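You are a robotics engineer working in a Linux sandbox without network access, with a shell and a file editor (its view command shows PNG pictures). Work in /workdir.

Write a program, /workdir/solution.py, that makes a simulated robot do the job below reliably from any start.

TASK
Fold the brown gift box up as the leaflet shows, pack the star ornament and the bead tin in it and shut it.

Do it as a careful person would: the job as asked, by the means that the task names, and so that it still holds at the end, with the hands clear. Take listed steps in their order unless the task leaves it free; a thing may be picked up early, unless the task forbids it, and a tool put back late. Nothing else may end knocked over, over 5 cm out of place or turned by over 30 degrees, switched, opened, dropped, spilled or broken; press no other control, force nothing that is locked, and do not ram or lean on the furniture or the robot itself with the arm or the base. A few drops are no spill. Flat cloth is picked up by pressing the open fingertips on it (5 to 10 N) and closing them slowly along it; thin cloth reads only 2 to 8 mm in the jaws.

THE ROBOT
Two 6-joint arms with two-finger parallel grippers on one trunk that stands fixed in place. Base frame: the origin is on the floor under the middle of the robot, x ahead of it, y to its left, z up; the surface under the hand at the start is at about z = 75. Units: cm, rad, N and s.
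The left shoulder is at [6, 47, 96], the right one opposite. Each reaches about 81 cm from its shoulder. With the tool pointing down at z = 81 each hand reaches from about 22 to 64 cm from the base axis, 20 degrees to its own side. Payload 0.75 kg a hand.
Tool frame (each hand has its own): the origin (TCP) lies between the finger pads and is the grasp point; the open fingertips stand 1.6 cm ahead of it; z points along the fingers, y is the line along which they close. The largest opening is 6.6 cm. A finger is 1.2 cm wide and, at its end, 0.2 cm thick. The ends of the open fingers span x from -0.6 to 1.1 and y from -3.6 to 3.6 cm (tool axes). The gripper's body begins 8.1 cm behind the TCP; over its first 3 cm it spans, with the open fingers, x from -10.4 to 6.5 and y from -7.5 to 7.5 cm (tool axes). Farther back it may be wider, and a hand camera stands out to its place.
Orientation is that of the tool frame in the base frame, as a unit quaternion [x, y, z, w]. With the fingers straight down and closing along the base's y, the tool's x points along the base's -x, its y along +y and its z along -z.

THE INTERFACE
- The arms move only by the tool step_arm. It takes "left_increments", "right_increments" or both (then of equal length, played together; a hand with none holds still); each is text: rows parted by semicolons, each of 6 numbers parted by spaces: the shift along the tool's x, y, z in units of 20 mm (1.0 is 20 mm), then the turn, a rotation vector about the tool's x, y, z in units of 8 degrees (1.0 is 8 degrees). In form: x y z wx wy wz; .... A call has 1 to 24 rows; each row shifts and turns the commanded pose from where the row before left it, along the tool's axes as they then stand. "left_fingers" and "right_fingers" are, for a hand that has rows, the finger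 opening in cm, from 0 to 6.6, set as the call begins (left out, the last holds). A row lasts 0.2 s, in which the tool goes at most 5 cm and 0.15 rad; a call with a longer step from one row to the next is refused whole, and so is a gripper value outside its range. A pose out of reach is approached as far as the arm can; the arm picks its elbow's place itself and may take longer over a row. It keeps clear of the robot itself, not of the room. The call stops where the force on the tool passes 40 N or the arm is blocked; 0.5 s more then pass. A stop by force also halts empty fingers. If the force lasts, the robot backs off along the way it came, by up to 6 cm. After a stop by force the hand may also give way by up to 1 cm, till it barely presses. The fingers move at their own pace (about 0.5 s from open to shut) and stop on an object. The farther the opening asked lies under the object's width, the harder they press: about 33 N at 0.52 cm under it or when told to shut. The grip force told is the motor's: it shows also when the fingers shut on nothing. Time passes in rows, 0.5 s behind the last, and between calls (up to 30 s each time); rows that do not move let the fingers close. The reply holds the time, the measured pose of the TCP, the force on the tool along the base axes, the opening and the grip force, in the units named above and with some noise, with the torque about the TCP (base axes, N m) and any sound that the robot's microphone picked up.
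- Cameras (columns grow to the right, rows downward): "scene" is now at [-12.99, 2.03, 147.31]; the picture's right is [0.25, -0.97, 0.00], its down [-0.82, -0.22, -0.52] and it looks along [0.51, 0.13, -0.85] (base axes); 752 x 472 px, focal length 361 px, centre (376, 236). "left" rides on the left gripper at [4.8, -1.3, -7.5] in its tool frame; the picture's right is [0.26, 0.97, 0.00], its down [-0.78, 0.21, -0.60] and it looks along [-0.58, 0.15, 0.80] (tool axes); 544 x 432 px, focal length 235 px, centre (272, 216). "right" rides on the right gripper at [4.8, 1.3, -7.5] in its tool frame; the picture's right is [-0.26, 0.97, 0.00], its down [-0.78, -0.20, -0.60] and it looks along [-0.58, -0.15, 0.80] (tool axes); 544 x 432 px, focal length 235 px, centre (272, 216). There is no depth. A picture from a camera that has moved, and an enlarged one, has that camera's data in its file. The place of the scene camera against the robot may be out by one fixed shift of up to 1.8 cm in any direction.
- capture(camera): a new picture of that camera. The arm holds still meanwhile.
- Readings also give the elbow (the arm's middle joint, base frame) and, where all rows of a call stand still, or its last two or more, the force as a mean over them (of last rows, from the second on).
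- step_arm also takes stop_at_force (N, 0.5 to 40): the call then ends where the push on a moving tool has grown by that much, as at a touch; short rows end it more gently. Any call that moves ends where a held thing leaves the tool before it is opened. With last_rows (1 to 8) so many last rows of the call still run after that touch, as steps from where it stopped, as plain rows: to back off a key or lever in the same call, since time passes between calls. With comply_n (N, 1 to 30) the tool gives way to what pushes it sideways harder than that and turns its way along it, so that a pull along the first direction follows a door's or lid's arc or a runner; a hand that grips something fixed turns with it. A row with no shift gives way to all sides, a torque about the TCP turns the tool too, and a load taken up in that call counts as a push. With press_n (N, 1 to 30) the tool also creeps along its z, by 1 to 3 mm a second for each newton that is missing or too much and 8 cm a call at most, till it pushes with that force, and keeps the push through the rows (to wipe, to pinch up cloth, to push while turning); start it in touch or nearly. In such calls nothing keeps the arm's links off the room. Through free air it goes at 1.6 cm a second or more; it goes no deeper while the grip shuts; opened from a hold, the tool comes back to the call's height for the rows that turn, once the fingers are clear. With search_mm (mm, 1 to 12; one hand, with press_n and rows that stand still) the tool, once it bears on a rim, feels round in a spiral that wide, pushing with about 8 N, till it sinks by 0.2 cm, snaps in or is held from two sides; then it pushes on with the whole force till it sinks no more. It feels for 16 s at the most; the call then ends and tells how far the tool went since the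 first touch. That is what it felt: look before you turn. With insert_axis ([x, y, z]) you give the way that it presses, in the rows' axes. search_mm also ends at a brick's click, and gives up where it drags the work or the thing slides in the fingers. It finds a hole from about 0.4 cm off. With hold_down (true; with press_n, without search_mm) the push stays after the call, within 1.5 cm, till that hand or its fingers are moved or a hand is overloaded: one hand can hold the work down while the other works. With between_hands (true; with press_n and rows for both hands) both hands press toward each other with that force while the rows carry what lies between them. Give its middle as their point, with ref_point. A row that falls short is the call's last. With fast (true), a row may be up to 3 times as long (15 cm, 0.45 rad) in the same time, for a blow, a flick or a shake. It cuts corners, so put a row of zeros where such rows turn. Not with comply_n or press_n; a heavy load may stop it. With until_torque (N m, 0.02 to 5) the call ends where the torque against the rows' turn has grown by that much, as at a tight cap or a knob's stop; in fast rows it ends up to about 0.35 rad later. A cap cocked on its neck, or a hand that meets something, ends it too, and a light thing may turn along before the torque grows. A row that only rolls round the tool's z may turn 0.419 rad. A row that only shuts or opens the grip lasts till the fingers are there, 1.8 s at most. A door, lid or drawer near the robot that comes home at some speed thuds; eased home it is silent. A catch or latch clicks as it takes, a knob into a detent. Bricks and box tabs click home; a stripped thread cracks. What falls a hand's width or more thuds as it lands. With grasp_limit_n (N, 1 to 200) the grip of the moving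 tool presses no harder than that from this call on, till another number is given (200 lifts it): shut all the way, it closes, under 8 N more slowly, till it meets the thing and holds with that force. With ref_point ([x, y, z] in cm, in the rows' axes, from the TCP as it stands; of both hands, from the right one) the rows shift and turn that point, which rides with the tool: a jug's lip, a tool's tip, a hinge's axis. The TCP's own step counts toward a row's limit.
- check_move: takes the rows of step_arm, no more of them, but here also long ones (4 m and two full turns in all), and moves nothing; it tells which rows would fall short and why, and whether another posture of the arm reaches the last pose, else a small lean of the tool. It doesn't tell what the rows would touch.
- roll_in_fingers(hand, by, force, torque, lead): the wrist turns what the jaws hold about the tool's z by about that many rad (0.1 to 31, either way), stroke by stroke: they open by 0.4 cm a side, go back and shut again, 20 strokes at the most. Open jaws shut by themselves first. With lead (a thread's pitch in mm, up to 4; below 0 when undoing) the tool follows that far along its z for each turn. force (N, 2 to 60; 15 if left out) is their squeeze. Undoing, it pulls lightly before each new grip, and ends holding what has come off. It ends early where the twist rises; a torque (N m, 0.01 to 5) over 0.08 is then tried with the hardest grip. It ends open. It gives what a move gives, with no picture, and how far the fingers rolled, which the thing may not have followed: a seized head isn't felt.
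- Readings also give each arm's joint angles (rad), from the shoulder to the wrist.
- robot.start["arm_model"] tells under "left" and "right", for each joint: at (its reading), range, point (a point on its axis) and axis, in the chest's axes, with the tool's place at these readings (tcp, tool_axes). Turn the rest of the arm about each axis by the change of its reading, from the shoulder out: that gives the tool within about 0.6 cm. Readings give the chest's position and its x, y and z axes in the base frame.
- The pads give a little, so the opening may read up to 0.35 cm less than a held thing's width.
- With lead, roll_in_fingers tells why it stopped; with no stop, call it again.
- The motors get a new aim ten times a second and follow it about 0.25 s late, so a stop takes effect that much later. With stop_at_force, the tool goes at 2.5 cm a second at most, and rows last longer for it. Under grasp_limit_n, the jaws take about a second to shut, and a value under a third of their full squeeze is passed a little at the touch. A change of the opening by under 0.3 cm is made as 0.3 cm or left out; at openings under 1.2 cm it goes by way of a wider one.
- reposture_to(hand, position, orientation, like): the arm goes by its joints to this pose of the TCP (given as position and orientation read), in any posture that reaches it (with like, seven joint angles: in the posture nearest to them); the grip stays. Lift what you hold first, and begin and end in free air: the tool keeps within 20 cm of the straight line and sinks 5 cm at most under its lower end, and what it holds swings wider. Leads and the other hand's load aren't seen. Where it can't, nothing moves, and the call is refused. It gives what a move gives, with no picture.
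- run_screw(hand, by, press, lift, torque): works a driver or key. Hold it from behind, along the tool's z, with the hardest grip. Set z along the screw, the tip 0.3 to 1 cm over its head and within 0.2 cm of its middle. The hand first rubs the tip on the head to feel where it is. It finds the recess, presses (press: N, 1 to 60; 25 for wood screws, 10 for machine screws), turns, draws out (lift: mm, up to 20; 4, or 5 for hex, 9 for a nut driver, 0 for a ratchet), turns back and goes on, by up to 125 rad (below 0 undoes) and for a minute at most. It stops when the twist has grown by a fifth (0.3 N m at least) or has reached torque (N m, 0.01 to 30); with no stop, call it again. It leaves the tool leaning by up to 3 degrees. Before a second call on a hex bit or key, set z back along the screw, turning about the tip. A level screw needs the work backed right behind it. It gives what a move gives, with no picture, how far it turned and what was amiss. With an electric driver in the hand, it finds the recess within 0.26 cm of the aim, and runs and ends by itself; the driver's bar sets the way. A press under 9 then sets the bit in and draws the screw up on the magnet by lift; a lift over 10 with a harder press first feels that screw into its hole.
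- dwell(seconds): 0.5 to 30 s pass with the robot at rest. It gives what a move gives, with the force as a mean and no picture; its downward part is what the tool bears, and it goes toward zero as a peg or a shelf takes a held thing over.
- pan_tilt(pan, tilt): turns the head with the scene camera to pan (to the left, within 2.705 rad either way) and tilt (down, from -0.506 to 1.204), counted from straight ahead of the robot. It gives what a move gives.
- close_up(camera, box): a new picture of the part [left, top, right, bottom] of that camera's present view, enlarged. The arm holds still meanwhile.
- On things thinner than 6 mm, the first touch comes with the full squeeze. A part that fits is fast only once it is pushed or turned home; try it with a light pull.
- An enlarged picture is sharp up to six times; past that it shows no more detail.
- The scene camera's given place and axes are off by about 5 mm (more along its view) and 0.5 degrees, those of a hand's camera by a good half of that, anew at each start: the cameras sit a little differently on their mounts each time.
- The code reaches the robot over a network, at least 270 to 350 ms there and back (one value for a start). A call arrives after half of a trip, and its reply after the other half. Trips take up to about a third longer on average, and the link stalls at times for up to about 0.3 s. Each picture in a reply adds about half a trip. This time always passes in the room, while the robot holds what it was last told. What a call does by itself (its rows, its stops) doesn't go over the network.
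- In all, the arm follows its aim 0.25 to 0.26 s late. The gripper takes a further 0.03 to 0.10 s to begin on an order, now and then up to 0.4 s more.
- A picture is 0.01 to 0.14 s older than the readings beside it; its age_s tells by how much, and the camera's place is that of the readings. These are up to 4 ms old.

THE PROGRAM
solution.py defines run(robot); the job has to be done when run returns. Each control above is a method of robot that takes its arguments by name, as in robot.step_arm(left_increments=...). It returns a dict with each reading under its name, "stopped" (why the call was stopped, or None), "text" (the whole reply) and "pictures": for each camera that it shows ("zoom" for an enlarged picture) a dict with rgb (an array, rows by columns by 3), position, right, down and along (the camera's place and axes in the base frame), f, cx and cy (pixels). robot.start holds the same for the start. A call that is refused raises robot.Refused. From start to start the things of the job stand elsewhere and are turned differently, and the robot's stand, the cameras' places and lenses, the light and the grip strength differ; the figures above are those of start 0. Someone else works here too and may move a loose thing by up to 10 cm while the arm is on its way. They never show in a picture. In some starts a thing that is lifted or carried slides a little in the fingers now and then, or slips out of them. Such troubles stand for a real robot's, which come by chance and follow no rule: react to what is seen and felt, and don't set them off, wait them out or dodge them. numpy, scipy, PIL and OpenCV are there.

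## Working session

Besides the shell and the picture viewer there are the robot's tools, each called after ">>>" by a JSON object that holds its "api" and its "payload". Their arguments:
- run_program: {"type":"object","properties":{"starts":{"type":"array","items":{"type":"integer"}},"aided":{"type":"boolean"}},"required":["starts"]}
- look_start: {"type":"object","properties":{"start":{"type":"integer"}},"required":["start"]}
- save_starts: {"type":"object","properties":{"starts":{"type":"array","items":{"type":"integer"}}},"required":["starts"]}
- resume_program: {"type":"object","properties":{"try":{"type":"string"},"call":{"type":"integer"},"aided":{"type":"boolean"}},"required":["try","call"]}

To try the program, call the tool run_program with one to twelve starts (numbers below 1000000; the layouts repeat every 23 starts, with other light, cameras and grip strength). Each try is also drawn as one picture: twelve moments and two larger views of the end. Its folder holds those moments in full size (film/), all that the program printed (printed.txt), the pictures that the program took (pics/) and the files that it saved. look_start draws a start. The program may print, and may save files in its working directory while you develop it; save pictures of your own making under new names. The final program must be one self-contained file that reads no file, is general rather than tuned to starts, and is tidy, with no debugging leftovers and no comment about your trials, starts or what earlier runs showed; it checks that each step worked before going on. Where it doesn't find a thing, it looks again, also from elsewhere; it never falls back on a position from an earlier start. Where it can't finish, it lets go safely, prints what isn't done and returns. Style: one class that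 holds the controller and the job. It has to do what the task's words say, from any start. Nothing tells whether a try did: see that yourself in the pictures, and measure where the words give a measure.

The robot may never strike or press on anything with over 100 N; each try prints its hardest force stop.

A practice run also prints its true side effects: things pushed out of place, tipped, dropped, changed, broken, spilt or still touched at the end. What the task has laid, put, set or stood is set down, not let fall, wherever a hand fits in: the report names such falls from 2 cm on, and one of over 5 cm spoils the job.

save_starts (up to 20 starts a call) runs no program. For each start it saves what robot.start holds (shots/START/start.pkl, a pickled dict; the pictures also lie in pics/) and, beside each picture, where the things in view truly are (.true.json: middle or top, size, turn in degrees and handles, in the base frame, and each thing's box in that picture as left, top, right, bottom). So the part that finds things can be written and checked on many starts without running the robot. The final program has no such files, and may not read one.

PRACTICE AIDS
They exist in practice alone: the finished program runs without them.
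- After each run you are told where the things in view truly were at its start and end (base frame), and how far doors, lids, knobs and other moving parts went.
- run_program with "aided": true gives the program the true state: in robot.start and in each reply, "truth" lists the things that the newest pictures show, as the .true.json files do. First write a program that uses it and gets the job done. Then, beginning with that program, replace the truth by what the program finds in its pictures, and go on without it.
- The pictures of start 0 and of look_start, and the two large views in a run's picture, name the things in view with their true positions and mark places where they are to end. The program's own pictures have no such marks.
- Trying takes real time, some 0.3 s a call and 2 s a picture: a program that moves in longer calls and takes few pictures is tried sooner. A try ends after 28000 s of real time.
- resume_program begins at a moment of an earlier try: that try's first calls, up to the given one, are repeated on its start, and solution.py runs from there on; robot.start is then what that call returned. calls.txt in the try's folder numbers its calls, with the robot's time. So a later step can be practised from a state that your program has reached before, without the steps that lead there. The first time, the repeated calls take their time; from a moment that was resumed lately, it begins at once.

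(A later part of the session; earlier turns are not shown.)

```bash
cd /workdir && cat src/a_geometry.py src/b2_pictures.py src/b_stages.py
```

```text
"""Fold the gift box, pack the star ornament and the bead tin in it, and shut it.

Lengths are in cm, forces in N, joint angles in rad, all other angles in degrees.
Poses are 4x4 matrices. The box frame lies on the mat under the middle of the base,
its y toward the front wall. A tip frame lies between the ends of the fingers and has
the tool's axes, give or take a half turn. All paths are tip frames in the box frame.
"""
from functools import partial
from types import SimpleNamespace as Record

import cv2
import numpy as np
from scipy.spatial.distance import cdist
from scipy.spatial.transform import Rotation

# ---------------------------------------------------------------------------- poses and margins

BARRED = 20  # the cost of what cannot be done


def shift(x=0., y=0., z=0.):
    offset = np.stack(np.broadcast_arrays(x, y, z), -1)
    pose = np.tile(np.eye(4), offset.shape[:-1] + (1, 1))
    pose[..., :3, 3] = offset
    return pose


def sin(degrees):
    return np.sin(np.radians(degrees))


def cos(degrees):
    return np.cos(np.radians(degrees))


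def turn(axis, degrees):
    i, j = (axis + 1) % 3, (axis + 2) % 3
    pose = np.tile(np.eye(4), np.shape(degrees) + (1, 1))
    pose[..., i, i] = pose[..., j, j] = cos(degrees)
    pose[..., j, i], pose[..., i, j] = sin(degrees), -sin(degrees)
    return pose


def rx(degrees):
    return turn(0, degrees)


def ry(degrees):
    return turn(1, degrees)


def rz(degrees):
    return turn(2, degrees)


def twist(offset, rotation_vector):
    pose = shift(*offset)
    pose[:3, :3] = Rotation.from_rotvec(rotation_vector).as_matrix()
    return pose


def rotation_between(a, b):
    return Rotation.from_matrix(a[:3, :3].T @ b[:3, :3]).as_rotvec()


def blend(a, b, part):
    pose = a @ twist((0, 0, 0), part * rotation_between(a, b))
    pose[:3, 3] += part * (b[:3, 3] - a[:3, 3])
    return pose


def inverse(pose):
    return np.linalg.inv(pose)


def apply(pose, points):
    return np.asarray(points, float) @ np.swapaxes(pose[..., :3, :3], -1, -2) + pose[..., None, :3, 3]


def unit(vectors):
    return vectors / (np.linalg.norm(vectors, axis=-1, keepdims=True) + 1e-9)


def grid(*axes):
    return np.stack([axis.ravel() for axis in np.meshgrid(*axes, indexing='ij')], -1).astype(float)


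def lying(places, height):
    """The poses of things that lie at (x, y, yaw)."""
    return shift(places[..., 0], places[..., 1], height) @ rz(places[..., 2])


def place_of(pose):
    return np.array([pose[0, 3], pose[1, 3], np.degrees(np.arctan2(pose[1, 0], pose[0, 0]))])


def block(low, high, pose=np.eye(4)):
    return inverse(pose), np.array(low, float), np.array(high, float)


def clearance(centres, radii, blocks):
    """The least gap between a set of balls (the last axis but one) and any of the blocks."""
    points, gap = centres.reshape(-1, 3).T, np.full(centres.size // 3, 99.)
    for frame, low, high in blocks:
        beyond = np.abs(frame[:3, :3] @ points + (frame[:3, 3] - (low + high) / 2)[:, None]) - (high - low)[:, None] / 2
        gap = np.minimum(gap, np.linalg.norm(np.maximum(beyond, 0), axis=0) + np.minimum(beyond.max(0), 0))
    return (gap.reshape(centres.shape[:-1]) - radii).min(-1)


def shortfall(value, wanted):
    """A cost that rises as a margin sinks below what is wanted, and jumps where it is gone."""
    return 3 * np.clip(1 - value / wanted, 0, 1) ** 2 + np.where(value < 0, BARRED - 10 * value / wanted, 0)


# ---------------------------------------------------------------------------- the robot

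HANDS = ('left', 'right')
SHOULDER = {'left': np.array([6., 47., 96.]), 'right': np.array([6., -47., 96.])}
UPPER_ARM, FOREARM, HAND_LENGTH, CRANK = 30.585, 30., 19.98, .1958
JOINT_RANGE = np.array([(-3.05, 3.05), (-1.81, 1.22), (.2, 3.1), (-3.05, 3.05), (.24, 2.199), (-3.05, 3.05)])
JOINT_STIFFNESS = np.array([95, 230, 180, 55, 80, 20]) * 100.  # N cm per rad
WIDE = 6.6
DOWN = ry(180)
TIP_TO_TOOL = shift(-.38, 0, -1.6)
TIP_HALF_WIDTH = .53
PARKED = {'left': shift(26, 42, 104) @ DOWN, 'right': shift(26, -42, 104) @ DOWN}
# Balls (x, y, z, radius) in the tool frame that enclose the gripper's body and a shut finger.
BODY = np.array([(0, y, -9.6, 2) for y in (-6, -3, 0, 3, 6)]
                + [(4.8, 0, -7.7, 2), (-4, 0, -10.5, 2.6), (-8, 0, -10.5, 2.6),
                   (0, 0, -13, 3), (0, 0, -16.5, 3.3), (0, 0, -20, 3.5)])
FINGER = np.array([(.3, .7, -6, 1.6), (.3, .5, -3.5, 1.1), (.35, .3, -1.2, .8), (.38, .1, 1, .6)])
FOREARM_RADIUS = 3.8


def forward(hand, joints):
    """The frames of the six joints, then that of the tool."""
    q = np.moveaxis(np.degrees(joints), -1, 0)
    crank = np.degrees(CRANK)
    links = (shift(*SHOULDER[hand]) @ rz(q[0]), ry(q[1] + crank), shift(z=UPPER_ARM) @ ry(q[2] - crank),
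             shift(z=FOREARM) @ rz(q[3]), ry(q[4]), rz(q[5]), shift(z=HAND_LENGTH))
    frames = [links[0]]
    for link in links[1:]:
        frames.append(frames[-1] @ link)
    return frames


def joint_axes(hand, joints):
    frames = forward(hand, joints)
    axes = [frame[:3, axis] for frame, axis in zip(frames, (2, 1, 1, 2, 1, 2))]
    return np.array([frame[:3, 3] for frame in frames[:6]]), np.array(axes)


def backward(hand, tool):
    """The joint angles for a tool pose, and by how much the arm could still stretch."""
    wrist = tool[..., :3, 3] - HAND_LENGTH * tool[..., :3, 2] - SHOULDER[hand]
    span = np.linalg.norm(wrist, axis=-1)
    slack = UPPER_ARM + FOREARM - span
    span = np.clip(span, 1, UPPER_ARM + FOREARM - 1e-6)
    slope = np.arctan2(np.hypot(wrist[..., 0], wrist[..., 1]), wrist[..., 2])
    upper = slope - np.arccos((UPPER_ARM ** 2 + span ** 2 - FOREARM ** 2) / (2 * UPPER_ARM * span))
    fore = slope + np.arccos((FOREARM ** 2 + span ** 2 - UPPER_ARM ** 2) / (2 * FOREARM * span))
    waist = np.arctan2(wrist[..., 1], wrist[..., 0])
    x, y, z = np.moveaxis(tool[..., :3, :3], (-2, -1), (0, 1))
    x, y = np.cos(waist) * x + np.sin(waist) * y, np.cos(waist) * y - np.sin(waist) * x
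    x, z = np.cos(fore) * x - np.sin(fore) * z, np.sin(fore) * x + np.cos(fore) * z
    return np.stack([waist, upper - CRANK, fore - upper + CRANK, np.arctan2(y[2], x[2]),
                     np.arccos(np.clip(z[2], -1, 1)), np.arctan2(z[1], -z[0])], -1), slack


def joint_margin(joints):
    """How far the joints are from their stops and the wrist from being straight; the elbow counts as slack."""
    margins = np.minimum(joints - JOINT_RANGE[:, 0], JOINT_RANGE[:, 1] - joints)
    return np.min([margins[..., joint] for joint in (0, 1, 3, 4, 5)], 0)


def hand_balls(opening):
    finger = FINGER + (0, opening / 2, 0, 0)
    return np.vstack([BODY, np.stack([finger, finger * (1, -1, 1, 1)], 1).reshape(-1, 4)])


def arm_balls(hand, tool, opening):
    """The centres and radii of balls that enclose a hand and its forearm."""
    balls = hand_balls(opening)
    elbow, wrist = (frame[..., None, :3, 3] for frame in forward(hand, backward(hand, tool)[0])[2:4])
    forearm = wrist + (elbow - wrist) * np.linspace(.2, 1, 5)[:, None]
    return np.concatenate([forearm, apply(tool, balls[:, :3])], -2), np.r_[[FOREARM_RADIUS] * 5, balls[:, 3]]


def arm_gaps(mine, theirs):
    """The least gap between each of one arm's paths and each of the other's, both given as balls."""
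    (centres, radii), (others, other_radii) = mine, theirs
    gaps = []
    for path in centres:
        distances = cdist(path.reshape(-1, 3), others.reshape(-1, 3)).reshape(path.shape[:2] + others.shape[:3])
        gaps.append(((distances.min(0) - radii[:, None, None, None]).min(0) - other_radii).min((1, 2)))
    return np.array(gaps)


# ---------------------------------------------------------------------------- the box

MAT_HEIGHT, CARD = 75., .3
SIDES = {'right': -1, 'left': 1}


def box_panels():
    """Each panel has its hinge on its own x axis and runs out along y; `end` is the way of x toward its free end."""
    panels = {}

    def add(name, parent, heading, distance, outline, end=0):
        outline = np.array(outline, float)
        outline = outline * (end, 1) if end else np.vstack([outline, outline[::-1] * (-1, 1)])
        panels[name] = Record(parent=parent, hinge=rz(heading) @ shift(y=distance), end=end,
                              outline=outline[::end or 1], length=outline[:, 1].max(),
                              chain=(panels[parent].chain if parent else ()) + (name,))

    add('base', None, 0, 0, [(7.65, -8.15), (7.65, 8.15)])
    add('front', 'base', 0, 8.15, [(7.65, 0), (7.8, .45), (7.8, 5.11)])
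    add('top', 'front', 0, 5.11, [(7.35, 0), (7.35, .68)])
    add('inner', 'top', 0, .68, [(7.35, 0), (7.1, 4.88), (5.85, 4.88), (5.7, 5.18), (2.55, 5.18), (2.4, 4.88)])
    add('back', 'base', 180, 8.15, [(7.65, 0), (7.65, 5.11)])
    add('lid', 'back', 0, 5.11, [(7.25, 0), (7.25, 15.24)])
    add('flap', 'lid', 0, 15.24, [(6.8, 0), (5.6, 4.17)])
    for side, sign in SIDES.items():
        add(f'{side} side', 'base', -90 * sign, 7.65, [(7.83, 0), (7.83, 5.12)])
        add(f'{side} front ear', f'{side} side', 90 * sign, 7.82,
            [(.28, 0), (4.9, 0), (4.9, 4.08), (3.85, 6.01), (.28, 6.01)], sign)
        add(f'{side} back ear', f'{side} side', -90 * sign, 7.82,
            [(.28, 0), (4.9, 0), (4.9, 3.78), (3.9, 5.7), (.28, 5.7)], -sign)
        add(f'{side} wing', 'lid', 90 * sign, 7.18,
            [(.54, 0), (14.54, 0), (12.81, 4.44), (5.19, 4.44), (3.24, 3.37), (1.69, 2.17), (.7, 1.02)], sign)
    return panels


PANELS = box_panels()
NAMES = list(PANELS)
# OUTLINES holds the corners of all panels; CARRIES[i, j] tells whether crease j moves panel i.
OUTLINES = np.array([np.pad(p.outline, ((0, 12 - len(p.outline)), (0, 0)), 'edge') for p in PANELS.values()])
CARRIES = np.array([[name in panel.chain for name in NAMES] for panel in PANELS.values()])


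def panel_frame(name, shape):
    """The frame of a panel in the box frame; `shape` holds the angles of the creases."""
    frame = shift(z=CARD / 2)
    for link in PANELS[name].chain[1:]:
        frame = frame @ PANELS[link].hinge @ rx(shape.get(link, 0.))
    return frame


def panel_frames(shape):
    frames = {'base': shift(z=CARD / 2)}
    for name in NAMES[1:]:
        frames[name] = frames[PANELS[name].parent] @ PANELS[name].hinge @ rx(shape.get(name, 0.))
    return np.array(list(frames.values()))


def panel_blocks(shape, pose=np.eye(4), but=()):
    return [block((*panel.outline.min(0), -CARD / 2), (*panel.outline.max(0), CARD / 2), pose @ frame)
            for (name, panel), frame in zip(PANELS.items(), panel_frames(shape)) if name not in but]


def outline_pieces(length=1.5):
    """The outlines of all panels, cut into short straight pieces."""
    pieces = []
    for index, (name, panel) in enumerate(PANELS.items()):
        hinges = [inverse(child.hinge) for child in PANELS.values() if child.parent == name]
        hinges += [np.eye(4)] if panel.parent else []
        for start, end in zip(panel.outline, np.roll(panel.outline, -1, 0)):
            size = np.linalg.norm(end - start)
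            count = round(size / length) or int(size > .6)
            for k in range(count):
                centre = np.r_[start + (end - start) * (k + .5) / count, 0]
                crease = any(abs(apply(hinge, [centre])[0, 1]) < .1 for hinge in hinges)
                pieces.append((index, centre, np.r_[end - start, 0] / size, size / count, crease))
    panel, centre, along, size, crease = map(np.array, zip(*pieces))
    return Record(panel=panel, centre=centre, along=along, outward=np.cross(along, (0, 0, 1)), size=size, crease=crease)


PIECES = outline_pieces()


def rim_points(shape, inset=0.):
    """Points along the outlines of the panels, in the box frame."""
    points = PIECES.centre - inset * PIECES.outward
    return apply(panel_frames(shape)[PIECES.panel], points[:, None])[:, 0]


# ---------------------------------------------------------------------------- pictures

# The outlines of the open fingers' ends in the right hand's picture, and the middles of their tips in the tool frame.
FINGER_OUTLINES = np.array([[(150, 211), (191, 185), (200, 203), (192, 245)], [(385, 149), (342, 146), (342, 168), (362, 206)]], float)
FINGER_TIPS = np.array([(.38, -3.33, 1.6), (.38, 3.33, 1.6)])


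def ramp(values, zero, one):
    return np.clip((values - zero) / (one - zero), 0, 1)


def develop(camera, picture):
    """A picture's geometry, and maps of its brightness and of the colours that matter."""
    rgb = cv2.GaussianBlur(picture['rgb'].astype(np.float32), (0, 0), .7) + 4
    red, green, blue = np.moveaxis(np.log(rgb), -1, 0)
    warm, yellow = red - green, red - blue
    grey = ramp(np.abs(warm), .24, .16) * ramp(np.abs(yellow), .3, .2)
    robot = cv2.morphologyEx(((grey > .5) | (rgb.max(-1) < 36)).astype(np.uint8), cv2.MORPH_OPEN, np.ones((5, 5)))
    pose = shift(*picture['position'])
    pose[:3, :3] = np.column_stack([picture[axis] for axis in ('right', 'down', 'along')])
    return Record(camera=camera, pose=pose, focus=picture['f'], centre=np.array([picture['cx'], picture['cy']]) - .5,
                  size=rgb.shape[1::-1], light=rgb.mean(-1), warmth=rgb[..., 0] - rgb[..., 1],
                  card=ramp(yellow, .18, .28) * ramp(warm, -.08, .02) * ramp(warm, .55, .42),
                  green=ramp(warm, -.14, -.26) * ramp(green - blue, -.05, .05),
                  silver=grey * ramp(rgb.mean(-1), 70, 105), red=ramp(warm, .4, .6) * ramp(green - blue, .45, .3),
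                  open=1 - cv2.dilate(robot, np.ones((7, 7))).astype(np.float32))


def project(view, to_camera, points):
    local = apply(to_camera, points)
    return view.centre + view.focus * local[..., :2] / np.maximum(local[..., 2:], .01)


def sample(image, seen):
    if not seen.size:
        return np.zeros(seen.shape[:-1], np.float32)
    flat = np.clip(seen, -9, 9999).astype(np.float32).reshape(len(seen), -1, 2)
    return cv2.remap(image, flat, None, cv2.INTER_LINEAR).reshape(seen.shape[:-1])


def clip_near(outline, near=1.):
    """The part of a polygon that lies in front of the camera."""
    kept = []
    for a, b in zip(outline, np.roll(outline, -1, 0)):
        if a[2] > near:
            kept.append(a)
        if (a[2] > near) != (b[2] > near):
            kept.append(a + (b - a) * (near - a[2]) / (b[2] - a[2]))
    return np.array(kept)


def first_hit(frames, eye, points, own):
    """How far behind each point its line of sight first meets another panel than its own."""
    to_panel = inverse(frames)
    start, end = apply(to_panel, [eye]), apply(to_panel, points)
    part = (np.sign(start[..., 2]) * CARD / 2 - start[..., 2]) / (end[..., 2] - start[..., 2] + 1e-9)
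    x, y = np.moveaxis((start + (end - start) * part[..., None])[..., None, :2], -1, 0)
    a, b = OUTLINES[:, None], np.roll(OUTLINES, -1, 1)[:, None]
    crossed = ((a[..., 1] > y) != (b[..., 1] > y)) & (
        x < a[..., 0] + (b[..., 0] - a[..., 0]) * (y - a[..., 1]) / (b[..., 1] - a[..., 1] + 1e-9))
    hit = (crossed.sum(-1) % 2 == 1) & (part > 0) & (np.arange(len(frames))[:, None] != own)
< truncated lines 348-417 >
..., 16, 11)], [ring(1.3, 16), ring(2.7, 16, 11)])),
}

# ---------------------------------------------------------------------------- the hands' paths
#
# A path function gives tip frames. Its `way` holds the free choices (where along an edge, how far to
# lean), as single numbers when the path is run and as arrays when the planner weighs all of them.

CREASES = {'right side': rz(90) @ shift(y=7.65), 'left side': rz(-90) @ shift(y=7.65), 'inner': shift(y=13.5)}
LENGTHS = {'right side': 5.12, 'left side': 5.12, 'inner': 5.32}
ROLLED = ('front', 'top', 'inner')
EAR_BEND, WING_BEND, SIDE_BEND = 148, 156, 141
CURL = [(0, 8, 37), (0, 14, 46), (0, 18, 58), (0, 19, 72), (0, 19, 87)]
RAISE = [(12, 15, 79), (24, 15, 67), (36, 15, 55), (48, 15, 43)]
# The front, top and inner angles, the tool's lean, the jaws' opening, the push inward and downward.
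ROLL = [(50, 3, 52, 45, 5.6, 0, 0), (68, 5, 58, 42, 5.6, 1, 0), (82, 6, 64, 34, 5.6, 1, 1), (87, 8, 78, 24, 5.6, 0, 2),
        (88, 10, 95, 15, 5.4, 0, 3), (88, 11, 112, 9, 3.3, 0, 3), (88, 13, 128, 4, 2.7, 0, 3),
        (89, 17, 138, 0, 2.1, 0, 2), (90, 35, 130, 0, 1.6, 0, 2), (90, 55, 125, 0, .9, 0, 0)]
# The tilt of the whole box, then the back, lid and flap angles.
TILT = 25
ERECT = [(0, back, 8, -7) for back in np.linspace(45, 91, 24)]
CREASE_LID = [(0, 85, 22, 0), (0, 72, 45, 0), (0, 66, 55, 0), (0, 52, 28, 0)]
FOLD_FLAP = [(0, 41, 11, 30), (0, 39, 8, 60), (0, 36, 3, 90), (0, 33, 0, 120), (0, 36, 4, 95), (0, 41, 11, 72)]
# The back and lid angles, how far up the lid the finger bears, the hand's slope and its push.
SWING = [(62, 12, 8.5, 25, 1.5), (78, 16, 6, 27, 2.5), (90, 18, 4.6, 27, 4), (91, 28, 4.3, 27, 6),
         (91, 40, 4.1, 37, 6), (91, 50, 4, 43.5, 5), (91, 60, 4, 50.5, 4)]
SWING_JAWS, TUCK_JAWS, TUCK_BEND, TUCK_SLOPE = 4.8, 3.4, 102, 50


def down(force):
    return np.array([0., 0., -force])


def face(angle):
    """The normal of a panel that has risen by this much from the front of the box; negative angles are for its back."""
    return np.array([0., -sin(angle), cos(angle)])


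def pointing(lean, finger=0.):
    """Fingers down, the hand leaning toward x; the origin is at the finger that stands at y = `finger`."""
    return ry(lean) @ DOWN @ shift(y=-finger)


def back_off(tip, distance):
    return tip @ shift(z=-distance)


def above(tip, height):
    return shift(z=height) @ tip


def astride(name, way, across, height, roll=0., finger=0.):
    """The jaws square to a crease of the flat card, one finger `across` beyond it."""
    corner = shift(z=TIP_HALF_WIDTH * np.abs(sin(way.lean)))
    return CREASES[name] @ shift(way.along, across, height) @ rx(roll) @ corner @ pointing(way.lean, finger)


def clasp(name, shape, along, out, lean, skew=0.):
    """The jaws on both faces of a panel."""
    return panel_frame(name, shape) @ shift(along, out) @ rx(skew - 90) @ pointing(lean)


def side_grip(name, way, angle, out=3.):
    return clasp(name, {name: angle}, way.along, out, way.lean, min(0, 133 - angle))


def ear_grip(name, way, angle, side=86.):
    """The jaws come down on an ear as if its side stood nearly upright, which it then will."""
    ear = PANELS[name]
    tip, upright = (clasp(name, {name: angle, ear.parent: slope}, 2.9 * ear.end, 3.4, ear.end * (90 + way.lean))
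                    for slope in (side, max(side, 86)))
    return shift(*(tip - upright)[..., :3, 3].T) @ upright


def inner_grip(way, angles, out=3.2):
    shape = dict(zip(ROLLED, angles))
    return clasp('inner', shape, way.along, out, way.lean, max(0, 45 - sum(angles)))


def front_push(way, angle, out=4.4):
    return panel_frame('front', {'front': angle}) @ shift(way.along, out, -.25) @ rx(-angle - 45) @ pointing(way.lean)


def rolling(way, front, top, inner, lean, opening, *_):
    """The inner finger on the inner wall, the outer one in front of the front wall."""
    contact = panel_frame('inner', dict(front=front, top=top, inner=inner)) @ shift(way.along, 3.7, -CARD / 2)
    return contact @ rx(-front - top - inner - lean) @ pointing(way.lean, -opening / 2)


def over_ears(way, shape):
    """The open jaws on the sloping corners of both back ears."""
    corners = []
    for side in ('left', 'right'):
        name = f'{side} back ear'
        slope = np.linspace((3.9 * PANELS[name].end, 5.7, 0), (4.9 * PANELS[name].end, 3.78, 0), 40)
        slope = apply(panel_frame(name, shape), slope)
        corners.append(slope[np.abs(np.abs(slope[:, 0]) - 3.4).argmin()])
    return shift(*np.mean(corners, 0)) @ rx(way.lean) @ rz(90) @ DOWN


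def finger_on(way, height):
    """Shut fingers on a spot, the hand leaning toward a heading and spun about its axis."""
    return (shift(way.x, way.y, height) @ rz(way.heading) @ ry(way.lean) @ rz(way.spin - way.heading) @ DOWN)


def front_grip(way, height=2.):
    return back_off(shift(way.along, 7.82, 2) @ pointing(way.lean), height - 2)


def tilted(tilt):
    """The box tipped up on its front edge."""
    return shift(y=8.3) @ rx(-tilt) @ shift(y=-8.3)


def lowering(back=0., lid=0., flap=0.):
    """The box sinks back from its tilt while the flap stays up, which begins to raise the back wall."""
    tilt = max(0, TILT - back - .8 * lid)
    return [(tilt * (1 - k), back - 2 + (47 - back) * k, lid + (8 - lid) * min(1, 3 * k), flap - (7 + flap) * min(1, 4 * k))
            for k in np.linspace(0, 1, 24)]


def flap_grip(way, tilt, back, lid, flap):
    return tilted(tilt) @ clasp('flap', dict(back=back, lid=lid, flap=flap), way.along, 1.8, way.lean)


def wing_grip(name, way, shape, angle):
    end = PANELS[name].end
    return clasp(name, {**shape, name: angle}, 11.7 * end, 3.4, end * (90 - way.lean))


def thing_grip(thing, way, height=.35):
    """In the frame of the thing."""
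    corner = height + TIP_HALF_WIDTH * np.abs(sin(way.lean))
    return rz(way.turn) @ shift(0, thing.middle, corner) @ pointing(way.lean)


def seated(thing, way, height=0.):
    return shift(thing.seat, -.2, CARD + height) @ rz(way.heading - way.turn) @ thing_grip(thing, way)


def front_press(way):
    return shift(way.along, 7.75, 5.55) @ rz(way.heading) @ rx(-50) @ DOWN


def lid_push(way, back, lid, out, slope, *_, gap=0.):
    """The upper finger on the lid, the lower one behind the back wall."""
    contact = panel_frame('lid', dict(back=back, lid=lid)) @ shift(0, out, -CARD / 2 - gap)
    return shift(*contact[:3, 3]) @ rx(90 - slope) @ pointing(way.lean, SWING_JAWS / 2)


def tucking(way, name, lid, flap, out, slope=TUCK_SLOPE, gap=0.):
    """The lower finger on the flap, or the upper one on the lid."""
    contact = panel_frame(name, dict(back=90, lid=lid, flap=flap)) @ shift(0, out, -CARD / 2 - gap)
    finger = TUCK_JAWS / 2 if name == 'flap' else -TUCK_JAWS / 2
    return shift(*contact[:3, 3]) @ rx(slope - 90) @ pointing(way.lean, finger)


def tuck_force(lid, flap, out, rest):
    """The push that bends the flap from its rest; it aims at the lid's hinge, so that the lid stays."""
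    frame = panel_frame('flap', dict(back=90, lid=lid, flap=flap))
    aim = unit(panel_frame('lid', dict(back=90))[:3, 3] - apply(frame, [(0, out, 0)])[0])
    return aim * .42 * max(0, flap - rest) / out / (aim @ frame[:3, 2])


# ---------------------------------------------------------------------------- the stages of the job


def task(path, cost, shape=None, touched=(), opening=1., slack=.5, **choices):
    """One hand's part in a stage: the tool frames of every way to do it, and what each costs by itself.

    The hand has to keep clear of a box of this `shape`, and to keep `slack` of its reach in reserve.
    """
    choices['flip'] = (0, 180)
    values = grid(*choices.values())
    ways = Record(**dict(zip(choices, values.T)))
    tools = np.stack([tip @ rz(ways.flip) @ TIP_TO_TOOL for tip in path(ways)], 1)
    costs = cost(ways) + shortfall((apply(tools, BODY[:, :3])[..., 2] - BODY[:, 3]).min((1, 2)) - .5, 2.5)
    if shape is not None:
        balls = hand_balls(opening)[:-2]
        gap = clearance(apply(tools, balls[:, :3]), balls[:, 3], panel_blocks(shape, but=touched)).min(-1)
        costs += 3 * np.maximum(0, .9 - gap) + 10 * (gap < -.3)
    return Record(names=list(choices), values=values, tools=tools, costs=costs, opening=opening, slack=slack)


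def way_of(task, lead, option):
    return Record(hand=HANDS[lead], index=(lead, option), **dict(zip(task.names, task.values[option])))


def plain(way):
    return np.abs(way.lean) / 25 + np.abs(getattr(way, 'along', 0)) / 12


def leans(limit, step=10):
    return np.arange(-limit, limit + 1, step)


def pressing(shape, xs, ys, height=CARD, slack=1.):
    """A shut hand that bears on the card."""
    return task(lambda way: [finger_on(way, height)], lambda way: way.lean / 35 + np.abs(way.x) / 30, shape, ('base',), 0, slack,
                x=xs, y=ys, lean=(4, 20, 34, 46), heading=range(0, 360, 45), spin=range(0, 180, 45))


def holding_front(tilt=0):
    return task(lambda way: [front_grip(way, 6.5), front_grip(way), tilted(tilt) @ front_grip(way)], plain,
                along=(-4, 0, 4), lean=leans(40))


def carrying(name, angle):
    return task(lambda way: [side_grip(name, way, angle, 6.5), side_grip(name, way, angle)], plain,
                along=(-3, 0, 3), lean=leans(40, 20))


def fetching(thing, pose, shape=None):
    """Take a thing that lies at a pose in the box frame and, if the box's shape is given, set it down in the box."""
    def path(way):
        grip = pose @ thing_grip(thing, way)
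        return [back_off(grip, 7), grip, above(grip, 6.2)] + ([seated(thing, way, 6.3), seated(thing, way)] if shape else [])

    return task(path, plain, shape, ('base',), 5.8, turn=thing.turns, lean=leans(40), heading=range(0, 360, 30))


def ear_task(name, shape):
    return task(lambda way: [back_off(ear_grip(name, way, shape.get(name, 0), 78), 4.6)]
                + [ear_grip(name, way, angle) for angle in np.linspace(shape.get(name, 0), EAR_BEND, 7)]
                + [back_off(ear_grip(name, way, 86), 4)], plain, lean=leans(24, 6))


def pinch_task(name, along, lean):
    return task(lambda way: [astride(name, way, 2, 5)] + [astride(name, way, -.5, .3, roll, -2.8) for roll in (-3, 20, 40)],
                plain, opening=6, slack=1.2, along=along, lean=lean)


def job_stages():
    """The stages in their order, each with the shape that the box then has and the tasks of the hands.

    One hand leads with the first task. The other does the second meanwhile, and a third once the first has ended.
    """
    stages, shape = {}, {}

    def add(key, *tasks, then=None):
        stages[key] = Record(shape=dict(shape), tasks=tasks, used=np.zeros((2, len(tasks[0].costs))))
        shape.update(then or {})

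    for name in ('right side', 'left side'):
        choices = dict(along=(-6, -3, 0, 3, 6), lean=leans(30, 7.5))
        add(('pinch', name), pinch_task(name, **choices), then={name: 80})
        add(('bend', name), task(lambda way: [side_grip(name, way, angle, 2.5) for angle in np.linspace(82, SIDE_BEND, 5)],
                                 plain, **choices))
    for name in ('right back ear', 'left back ear'):
        add(('ear', name), ear_task(name, shape), pressing(shape, (-4, 4), (5, 11, 17)), then={name: 85})
    add(('pinch', 'inner'), pinch_task('inner', (-1.2, 0, 1.2), leans(30, 7.5)), then=dict(top=3, inner=30))
    for name in ('right front ear', 'left front ear'):
        add(('ear', name), ear_task(name, shape), pressing(shape, (-4, 4), (-22, -15, -3, 11)), then={name: 85})
    choices = dict(along=(-1, 0, 1), lean=leans(40, 8))
    add(('curl',), task(lambda way: [inner_grip(way, (0, 3, 30), 7)] + [inner_grip(way, k) for k in CURL[:3]], plain, **choices),
        then=dict(top=18, inner=58))
    add(('raise',), task(lambda way: [inner_grip(way, k) for k in (CURL[2], CURL[-1], RAISE[1], RAISE[-1])], plain, **choices),
        pressing(shape, (-3, 0, 3), (-4, 0)), then=dict(front=26, top=3, inner=52))
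    add(('push',), task(lambda way: [front_push(way, 15, 8)] + [front_push(way, angle) for angle in (15, 50, 86)], plain,
                        along=(-4, 0, 4), lean=leans(40)),
        pressing(shape, (-3, 0, 3), (-4, 0)), then=dict(front=49))
    add(('roll',), task(lambda way: [shift(y=2.5) @ rolling(way, *ROLL[0])] + [rolling(way, *k) for k in ROLL[1::2]], plain,
                        opening=3, along=(-5, -2.5, 0, 2.5, 5), lean=leans(40)),
        task(lambda way: [above(over_ears(way, shape), 3), over_ears(way, shape)], plain, opening=WIDE, slack=1.5,
             lean=(-10, 0, 10, 20, 30)),
        pressing(None, (-6, -4, 4, 6), (7.65,), 5.8, 2.5),
        then={'front': 90, 'top': 90, 'inner': 90, 'right side': 90, 'left side': 90})
    for name in ('right back ear', 'left back ear'):
        add(('ear again', name), ear_task(name, shape), holding_front())
    add(('back',), task(lambda way: [back_off(flap_grip(way, *lowering()[0]), 7)]
                        + [flap_grip(way, *k) for k in lowering()[::7] + ERECT[11::12] + CREASE_LID[1:]], plain,
                        along=(-3, 0, 3), lean=leans(40)),
        holding_front(TILT), then=dict(back=41, lid=12))
    for name in ('right wing', 'left wing'):
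        add(('wing', name), task(lambda way: [back_off(wing_grip(name, way, shape, 0), 4)]
                                 + [wing_grip(name, way, shape, angle) for angle in np.linspace(0, WING_BEND, 7)]
                                 + [back_off(wing_grip(name, way, shape, 90), 4)], plain, shape, (name, 'flap', 'lid'),
                                 lean=(-8, 0, 8, 16, 24, 32)),
            holding_front(), then={name: 88})
    add(('flap',), task(lambda way: [back_off(flap_grip(way, 0, 41, 11, -9), 5), flap_grip(way, 0, 41, 11, -9)]
                        + [flap_grip(way, *k) for k in FOLD_FLAP[:4]] + [back_off(flap_grip(way, *FOLD_FLAP[-1]), 4)], plain,
                        along=(-4, -2, 0, 2, 4), lean=leans(50)),
        holding_front(), then=dict(back=39, lid=13, flap=65))
    for name, thing in THINGS.items():
        add(('seat', name), task(lambda way: [seated(thing, way), seated(thing, way, 6)], plain, shape, ('base',), 5.8,
                                 turn=(0,), lean=leans(40), heading=range(0, 360, 30)))
    add(('shut',), task(lambda way: [back_off(lid_push(way, 39, 13, 11, 20), 3)] + [lid_push(way, *k) for k in SWING[::2]], plain,
                        opening=SWING_JAWS, lean=leans(40)),
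        task(lambda way: [front_press(way), shift(0, 4, 7) @ front_press(way)], lambda way: np.abs(way.heading) / 25,
             opening=0, along=(0,), heading=leans(30, 15)),
        task(lambda way: [back_off(tucking(way, 'flap', 50, 65, 2.3), 3), tucking(way, 'flap', 50, TUCK_BEND, 2.3),
                          tucking(way, 'flap', 80, TUCK_BEND, 2.5), tucking(way, 'lid', 81, 0, 12.9, 75),
                          tucking(way, 'lid', 88, 0, 12.9, 75)], plain, opening=TUCK_JAWS, lean=leans(30)))
    return stages
```

```bash
cd /workdir && sed -n 52,110p src/b2_pictures.py; sed -n 1,22p src/b_stages.py; cat src/c_control.py
```

```text
def first_hit(frames, eye, points, own):
    """How far behind each point its line of sight first meets another panel than its own."""
    to_panel = inverse(frames)
    start, end = apply(to_panel, [eye]), apply(to_panel, points)
    part = (np.sign(start[..., 2]) * CARD / 2 - start[..., 2]) / (end[..., 2] - start[..., 2] + 1e-9)
    x, y = np.moveaxis((start + (end - start) * part[..., None])[..., None, :2], -1, 0)
    a, b = OUTLINES[:, None], np.roll(OUTLINES, -1, 1)[:, None]
    crossed = ((a[..., 1] > y) != (b[..., 1] > y)) & (
        x < a[..., 0] + (b[..., 0] - a[..., 0]) * (y - a[..., 1]) / (b[..., 1] - a[..., 1] + 1e-9))
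    hit = (crossed.sum(-1) % 2 == 1) & (part > 0) & (np.arange(len(frames))[:, None] != own)
    return np.where(hit, (part - 1) * np.linalg.norm(points - eye, axis=1), np.inf).min(0)


def edge_scores(view, seen, bare, cut_face):
    """How much each line of pixels looks like the outer edge of a piece of card.

    Against the mat the colour tells. Against other card only the shading does, at both rims of the cut face.
    """
    light, warmth, card, unmasked = (sample(image, seen).mean(-1) for image in (view.light, view.warmth, view.card, view.open))
    level = np.roll(light, 1, 1) + np.roll(light, -1, 1) + 20
    colour = np.maximum(0, (np.roll(warmth, 1, 1) - np.roll(warmth, -1, 1)) / level / .14)
    shade = np.abs(np.roll(light, 1, 1) - np.roll(light, -1, 1)) / level
    shade = shade / (shade + .035) * (1 - np.minimum(colour, 1)) * np.roll(card, 2, 1)
    inner_rim = np.take_along_axis(shade, np.maximum(np.arange(shade.shape[1]) - cut_face, 0), 1)
    score = np.where(bare[:, None], np.maximum(colour, .3 * (shade + inner_rim)), .6 * (shade + inner_rim)) * (unmasked > .9)
    score[:, :3] = score[:, -1:] = 0
    return score


def camera_mount(view):
    """The pose of a hand's camera in the tool frame, from where it shows the open fingers."""
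    mirror = 1 if view.camera == 'right' else -1
    along = unit(np.array([-.5765, -.153 * mirror, .8027]))
    down = unit(np.cross(along, (-.2565 * mirror, .9665, 0)))
    mount = shift(4.82, 1.29 * mirror, -7.45)
    mount[:3, :3] = np.column_stack([np.cross(down, along), down, along])
    brightness, rows, sides = np.ascontiguousarray(np.log(view.light[:, ::mirror] + 6)), [], []
    for outline, tip in zip(FINGER_OUTLINES, FINGER_TIPS * (1, mirror, 1)):
        rim = np.linspace(outline[:-1], outline[1:], 14)[2:-2]
        normal = unit(np.diff(outline, axis=0))[:, ::-1] * (1, -1)
        normal *= np.sign(((rim[0] - outline.mean(0)) * normal).sum(1))[:, None]
        offset = np.zeros(2)
        for span, step in ((22, 1), (1, .2)):
            offsets = offset + grid(*[np.arange(-span, span + .01, step)] * 2)[:, None, None]
            contrast = sample(brightness, offsets + rim + 1.5 * normal) - sample(brightness, offsets + rim - 1.5 * normal)
            offset = offsets[np.clip(contrast, 0, 1.2).mean((1, 2)).argmax(), 0, 0]
        column, row = outline[1:3].mean(0) + offset
        seen = (np.array([column if mirror > 0 else view.size[0] - 1 - column, row]) - view.centre) / view.focus
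        ray = unit(mount[:3, :3] @ np.r_[seen, 1])
        rows.append(np.eye(3) - np.outer(ray, ray))
        sides.append(rows[-1] @ tip)
    mount[:3, 3] += np.clip(np.linalg.solve(sum(rows), sum(sides)) - mount[:3, 3], -.7, .7)
    return mount


# ---------------------------------------------------------------------------- the things to pack

BOARD_HEIGHT, THING_HEIGHT = .6, 1.7


def ring(radius, count, phase=0.):
    angles = phase + np.arange(count) * 360 / count
    return np.stack([radius * cos(angles), radius * sin(angles), np.full(count, THING_HEIGHT)], -1)


def marks(on, off):
    """Points of a top face that have the thing's colour and points that have not, with their weights."""
    on, off = np.vstack(on), np.vstack(off)
    return np.vstack([on, off]), np.r_[np.full(len(on), 1 / len(on)), np.full(len(off), -1 / len(off))]


# A point of the star lies on its y axis. `middle` is where the jaws meet, `seat` is the place in the box.
THINGS = {
    'star ornament': Record(
        colour='silver', turns=np.arange(0, 360, 72), middle=.55, width=(3.7, 5.7), seat=-3.3,


# ---------------------------------------------------------------------------- the program

# The estimate holds the box's place, its creases, and the errors of each camera and of the arm that bears it.
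PLACE, ANGLES = slice(0, 3), slice(3, 17)
ERRORS = {'left': slice(17, 29), 'right': slice(29, 41), 'scene': slice(41, 47)}
ARM_DOUBT = (.35, .35, .3, .008, .008, .008, .012, .01, .01, .04, .03, .03)
ARM_DRIFT = (.05,) * 3 + (.001,) * 9
SCENE_DOUBT = (1.2,) * 3 + (.01,) * 3
MOVE_COST = 2


class GiftBoxJob:
    """The controller of both arms, the eyes, the planner and the steps of the job.

    A step that goes wrong raises RuntimeError; the hands then let go, the box is looked at and the step is tried anew.
    """

    def __init__(self, robot):
        self.robot, self.reply = robot, robot.start
        self.state = np.zeros(47)
        self.spread = np.diag(np.r_[5, 5, 10, [.3] * 14, ARM_DOUBT, ARM_DOUBT, SCENE_DOUBT] ** 2)
        self.unsure = set()
        self.arms = {hand: Record(command=self.reading(hand), aim=self.joints(hand), trend=np.zeros(6), bias=np.zeros(6),
                                  load=np.zeros(3), flip=0., gripping=False, mount=None)
                     for hand in HANDS}
        self.engaged = []
        self.head = self.mat = self.places = None
        self.obstacles, self.clutter, self.things = [], [], {}
        self.stages, self.chosen = job_stages(), None

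    # ------------------------------------------------------------------------ the estimate

    def box(self):
        return lying(self.state[PLACE], MAT_HEIGHT)

    def shape(self):
        return dict(zip(NAMES[1:], self.state[ANGLES]))

    def angle(self, *names):
        return sum(self.shape()[name] for name in names)

    def doubt(self, index, deviation):
        index = np.arange(len(self.state))[index]
        self.spread[index, index] += np.square(deviation)

    def expect(self, angles):
        """Note where creases should come to rest; the next review checks them over their whole range."""
        for name, angle in angles.items():
            self.state[ANGLES][NAMES.index(name) - 1] = angle
            self.unsure.add(name)

    # ------------------------------------------------------------------------ the arms

    def reading(self, hand):
        pose = shift(*self.reply[f'{hand}_position'])
        pose[:3, :3] = Rotation.from_quat(self.reply[f'{hand}_orientation']).as_matrix()
        return pose

    def joints(self, hand):
        return backward(hand, self.reading(hand))[0]

    def opening(self, hand):
        return self.reply[f'{hand}_opening']

    def tool(self, hand, joints):
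        """Where the tool truly is at these joint readings."""
        error = self.state[ERRORS[hand]]
        return shift(*error[:3]) @ forward(hand, joints + error[6:])[-1]

    def solve(self, hand, tool):
        error = self.state[ERRORS[hand]]
        joints, slack = backward(hand, shift(*-error[:3]) @ tool)
        return joints - error[6:], slack

    def attainable(self, hand, tool):
        joints, slack = self.solve(hand, tool)
        return slack > .25 and joint_margin(joints) > .01

    def tool_for(self, hand, tip):
        return self.box() @ tip @ rz(self.arms[hand].flip) @ TIP_TO_TOOL

    def tip(self, hand, measured=False):
        """The tip frame that a hand aims at, or has got to."""
        tool = self.tool(hand, self.joints(hand) if measured else self.arms[hand].aim)
        return inverse(self.box()) @ tool @ inverse(rz(self.arms[hand].flip) @ TIP_TO_TOOL)

    def interpolate(self, hand, steps, pace, swing):
        """Joint angles and forces, row by row, for steps that are tip frames or pairs of one and a force."""
        arm = self.arms[hand]
        rows, pose, load = [(arm.aim, arm.load)], self.tool(hand, arm.aim), arm.load
        for step in steps:
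            tip, force = step if isinstance(step, tuple) else (step, np.zeros(3))
            goal, force = self.tool_for(hand, tip), self.box()[:3, :3] @ force
            count = max(np.linalg.norm(goal[:3, 3] - pose[:3, 3]) / pace, np.linalg.norm(force - load) / 6,
                        np.degrees(np.linalg.norm(rotation_between(pose, goal))) / swing, 1)
            for part in np.linspace(0, 1, int(np.ceil(count - .05)) + 1)[1:]:
                between = blend(pose, goal, part)
                joints = self.solve(hand, between)[0]
                if not self.attainable(hand, between) or np.abs(joints - rows[-1][0]).max() > 1:
                    raise RuntimeError(f'the {hand} arm cannot reach that far')
                rows.append((joints, load + part * (force - load)))
            pose, load = goal, force
        return rows[1:]

    def compensate(self, hand, joints, force):
        """The pose to command so that the soft, sticking joints reach their aim and bear the force."""
        arm = self.arms[hand]
        change = joints - arm.aim
        arm.aim, arm.load, arm.trend = joints, force, np.clip(arm.trend + change / .002, -1, 1)
        points, axes = joint_axes(hand, joints)
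        place = forward(hand, joints)[-1][:3, 3]
        give = np.cross(axes, place - points) @ force / JOINT_STIFFNESS
        friction = np.array([4, .25 * np.hypot(*(place - SHOULDER[hand])[:2]), 7.5, 3, 2, 6]) * 1e-3
        held = np.clip(np.abs(give) / friction, 0, 1) * (np.abs(change) < .002)
        return forward(hand, joints - arm.bias + give + friction * arm.trend * (1 - held))[-1]

    def call(self, control, **arguments):
        try:
            reply = getattr(self.robot, control)(**arguments)
        except self.robot.Refused as refusal:
            raise RuntimeError(f'{control} was refused: {refusal}') from None
        self.reply = {**self.reply, **reply}
        return reply

    def pause(self, seconds):
        self.call('dwell', seconds=seconds)

    def forget_command(self, hand):
        arm = self.arms[hand]
        arm.command, arm.aim, arm.trend, arm.load = self.reading(hand), self.joints(hand), np.zeros(6), np.zeros(3)

    def send(self, commands, jaws, **options):
        """Play the commanded poses of one or both hands together."""
        last, rows = {hand: self.arms[hand].command for hand in commands}, []
        for index in range(max(map(len, commands.values()))):
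            goals = {hand: poses[min(index, len(poses) - 1)] for hand, poses in commands.items()}
            count = 1 + int(max(max(np.linalg.norm((goals[hand] - last[hand])[:3, 3]) / 4.9,
                                    np.linalg.norm(rotation_between(last[hand], goals[hand])) / .147) for hand in goals))
            rows += [{hand: blend(last[hand], goals[hand], (k + 1) / count) for hand in goals} for k in range(count)]
            last = goals
        options.update({f'{hand}_fingers': float(np.clip(width, 0, WIDE)) for hand, width in jaws.items() if width is not None})
        for first in range(0, len(rows), 24):
            for hand in commands:
                arm, text = self.arms[hand], []
                for row in rows[first:first + 24]:
                    offset = (inverse(arm.command) @ row[hand])[:3, 3]
                    numbers = np.r_[offset / 2, np.degrees(rotation_between(arm.command, row[hand])) / 8]
                    text.append(' '.join(f'{number:.5f}' for number in numbers))
                    arm.command = row[hand]
                options[f'{hand}_increments'] = ';'.join(text)
            reply = self.call('step_arm', **options)
            if reply['stopped']:
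                for hand in commands:
                    self.forget_command(hand)
                raise RuntimeError(reply['stopped'])

    def play(self, rows, jaws, free=False, **options):
        before = {hand: self.arms[hand].aim for hand in rows}
        self.send({hand: [self.compensate(hand, *row) for row in rows[hand]] for hand in rows}, jaws, **options)
        for hand in rows if free else ():
            arm = self.arms[hand]
            miss = np.clip(self.joints(hand) - arm.aim, -.02, .02) * (np.abs(arm.aim - before[hand]) > .01)
            arm.bias = np.clip(arm.bias + .4 * miss, -.04, .04)

    def go(self, hand, *steps, jaws=None, pace=3., swing=6.5, wait=0, **options):
        """Move one hand; `free` tells that it ends in free air, where its steady miss can be learnt."""
        rows = self.interpolate(hand, steps, pace, swing)
        self.play({hand: rows + rows[-1:] * wait}, {hand: jaws}, **options)

    def go_together(self, paths, pace=3., swing=6.5):
        self.play({hand: self.interpolate(hand, steps, pace, swing) for hand, steps in paths.items()}, {})

    def settle(self, hand, *steps, jaws=None):
        """Move through free air and take out what miss is left."""
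        arm = self.arms[hand]
        self.go(hand, *steps, jaws=jaws, free=True)
        self.engaged += [hand] * (hand not in self.engaged)
        for _ in range(3):
            if np.linalg.norm((self.tip(hand, True) - self.tip(hand))[:3, 3]) < .15:
                break
            miss, bias = self.joints(hand) - arm.aim, arm.bias
            arm.trend = np.where(np.abs(miss) > .002, -np.sign(miss), arm.trend)
            arm.bias = bias + .8 * miss
            self.go(hand, steps[-1])
            arm.bias = bias + .3 * miss

    def grip(self, hand, jaws, rows=3, force=200):
        self.send({hand: [self.arms[hand].command] * rows}, {hand: jaws}, grasp_limit_n=force)

    def seize(self, hand, least=.1, most=.6, force=200):
        """Shut the jaws and make sure that what they hold is as thick as it should be."""
        self.arms[hand].gripping = True
        self.grip(hand, 0, 3 if force > 30 else 8, force)
        if not least < self.opening(hand) < most:
            raise RuntimeError(f'the {hand} jaws hold {self.opening(hand):.1f} cm')

    def withdraw(self, hand, distance=4.5):
        """Let go and back out along the fingers."""
        arm = self.arms[hand]
        if hand not in self.engaged:
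            return
        tip = self.tip(hand)
        exits = [back_off(tip, distance * part) for part in (1, .75, .5)] + [above(tip, 2), tip]
        clear = next((pose for pose in exits if self.attainable(hand, self.tool_for(hand, pose))), None)
        jaws = max(2.5, self.opening(hand) + 1.6) if arm.gripping else None
        arm.gripping = False
        self.engaged.remove(hand)
        if clear is None:
            self.grip(hand, jaws)
        else:
            self.go(hand, *[tip] * (2 if jaws else 1), clear, jaws=jaws, free=True)

    def travel(self, hand, goal, jaws=None):
        """Take the tool to a pose by the shortest of some joint-space routes that keeps clear of everything."""
        self.withdraw(hand)
        if not self.attainable(hand, goal):
            raise RuntimeError(f'the {hand} arm cannot reach that far')
        arm, other = self.arms[hand], HANDS[1 - HANDS.index(hand)]

        def escapes(pose):
            home = unit(SHOULDER[hand][:2] - pose[:2, 3])
            poses = [shift(*home * back, up) @ pose for up, back in ((0, 0), (3, 0), (3, 4), (7, 2), (8, 9), (14, 6), (20, 14))]
            return [self.solve(hand, pose)[0] for pose in poses if self.attainable(hand, pose)]

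        end = self.solve(hand, goal)[0]
        starts, ends = escapes(self.tool(hand, arm.aim)) or [arm.aim], escapes(goal)
        routes = np.array([(arm.aim, a, middle, b, end) for a in starts for b in ends
                           for middle in ((a + b) / 2, self.solve(hand, PARKED[hand])[0])])
        samples = np.concatenate([np.linspace(routes[:, k], routes[:, k + 1], count, axis=1)[:, 1:]
                                  for k, count in enumerate((4, 9, 9, 4))], 1)
        centres, radii = arm_balls(hand, self.tool(hand, samples), max(self.opening(hand), jaws or 0))
        gap = clearance(centres, radii, self.obstacles + panel_blocks(self.shape(), self.box()))
        others, other_radii = arm_balls(other, self.tool(other, self.arms[other].aim), self.opening(other))
        between = cdist(centres.reshape(-1, 3), others).reshape(centres.shape[:-1] + (-1,)) - other_radii - radii[:, None]
        gap = np.minimum(gap, between.min((-1, -2)))
        length = np.linalg.norm(np.diff(routes, axis=1), axis=-1).sum(-1)
        route = routes[np.argmin(length + .1 * (np.maximum(0, 3 - gap) ** 2).sum(-1) + 5 * np.maximum(0, 1 - gap.min(-1)))]
        rows = [joints for a, b in zip(route, route[1:])
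                for joints in np.linspace(a, b, int(np.ceil(np.linalg.norm((b - a) * (1.5, 1.5, 1.2, 1, 1, 1)) / .125 - .01)) + 1)[1:]]
        self.play({hand: [(joints, np.zeros(3)) for joints in rows or [end]]}, {hand: jaws}, free=True)
        if np.abs(self.joints(hand) - arm.aim).max() > .12:
            self.forget_command(hand)
            raise RuntimeError(f'the {hand} arm did not follow')

    def parked(self, hand):
        return np.linalg.norm((self.tool(hand, self.arms[hand].aim) - PARKED[hand])[:3, 3]) < 4

    def park(self, hand):
        if not self.parked(hand):
            self.travel(hand, PARKED[hand])
```

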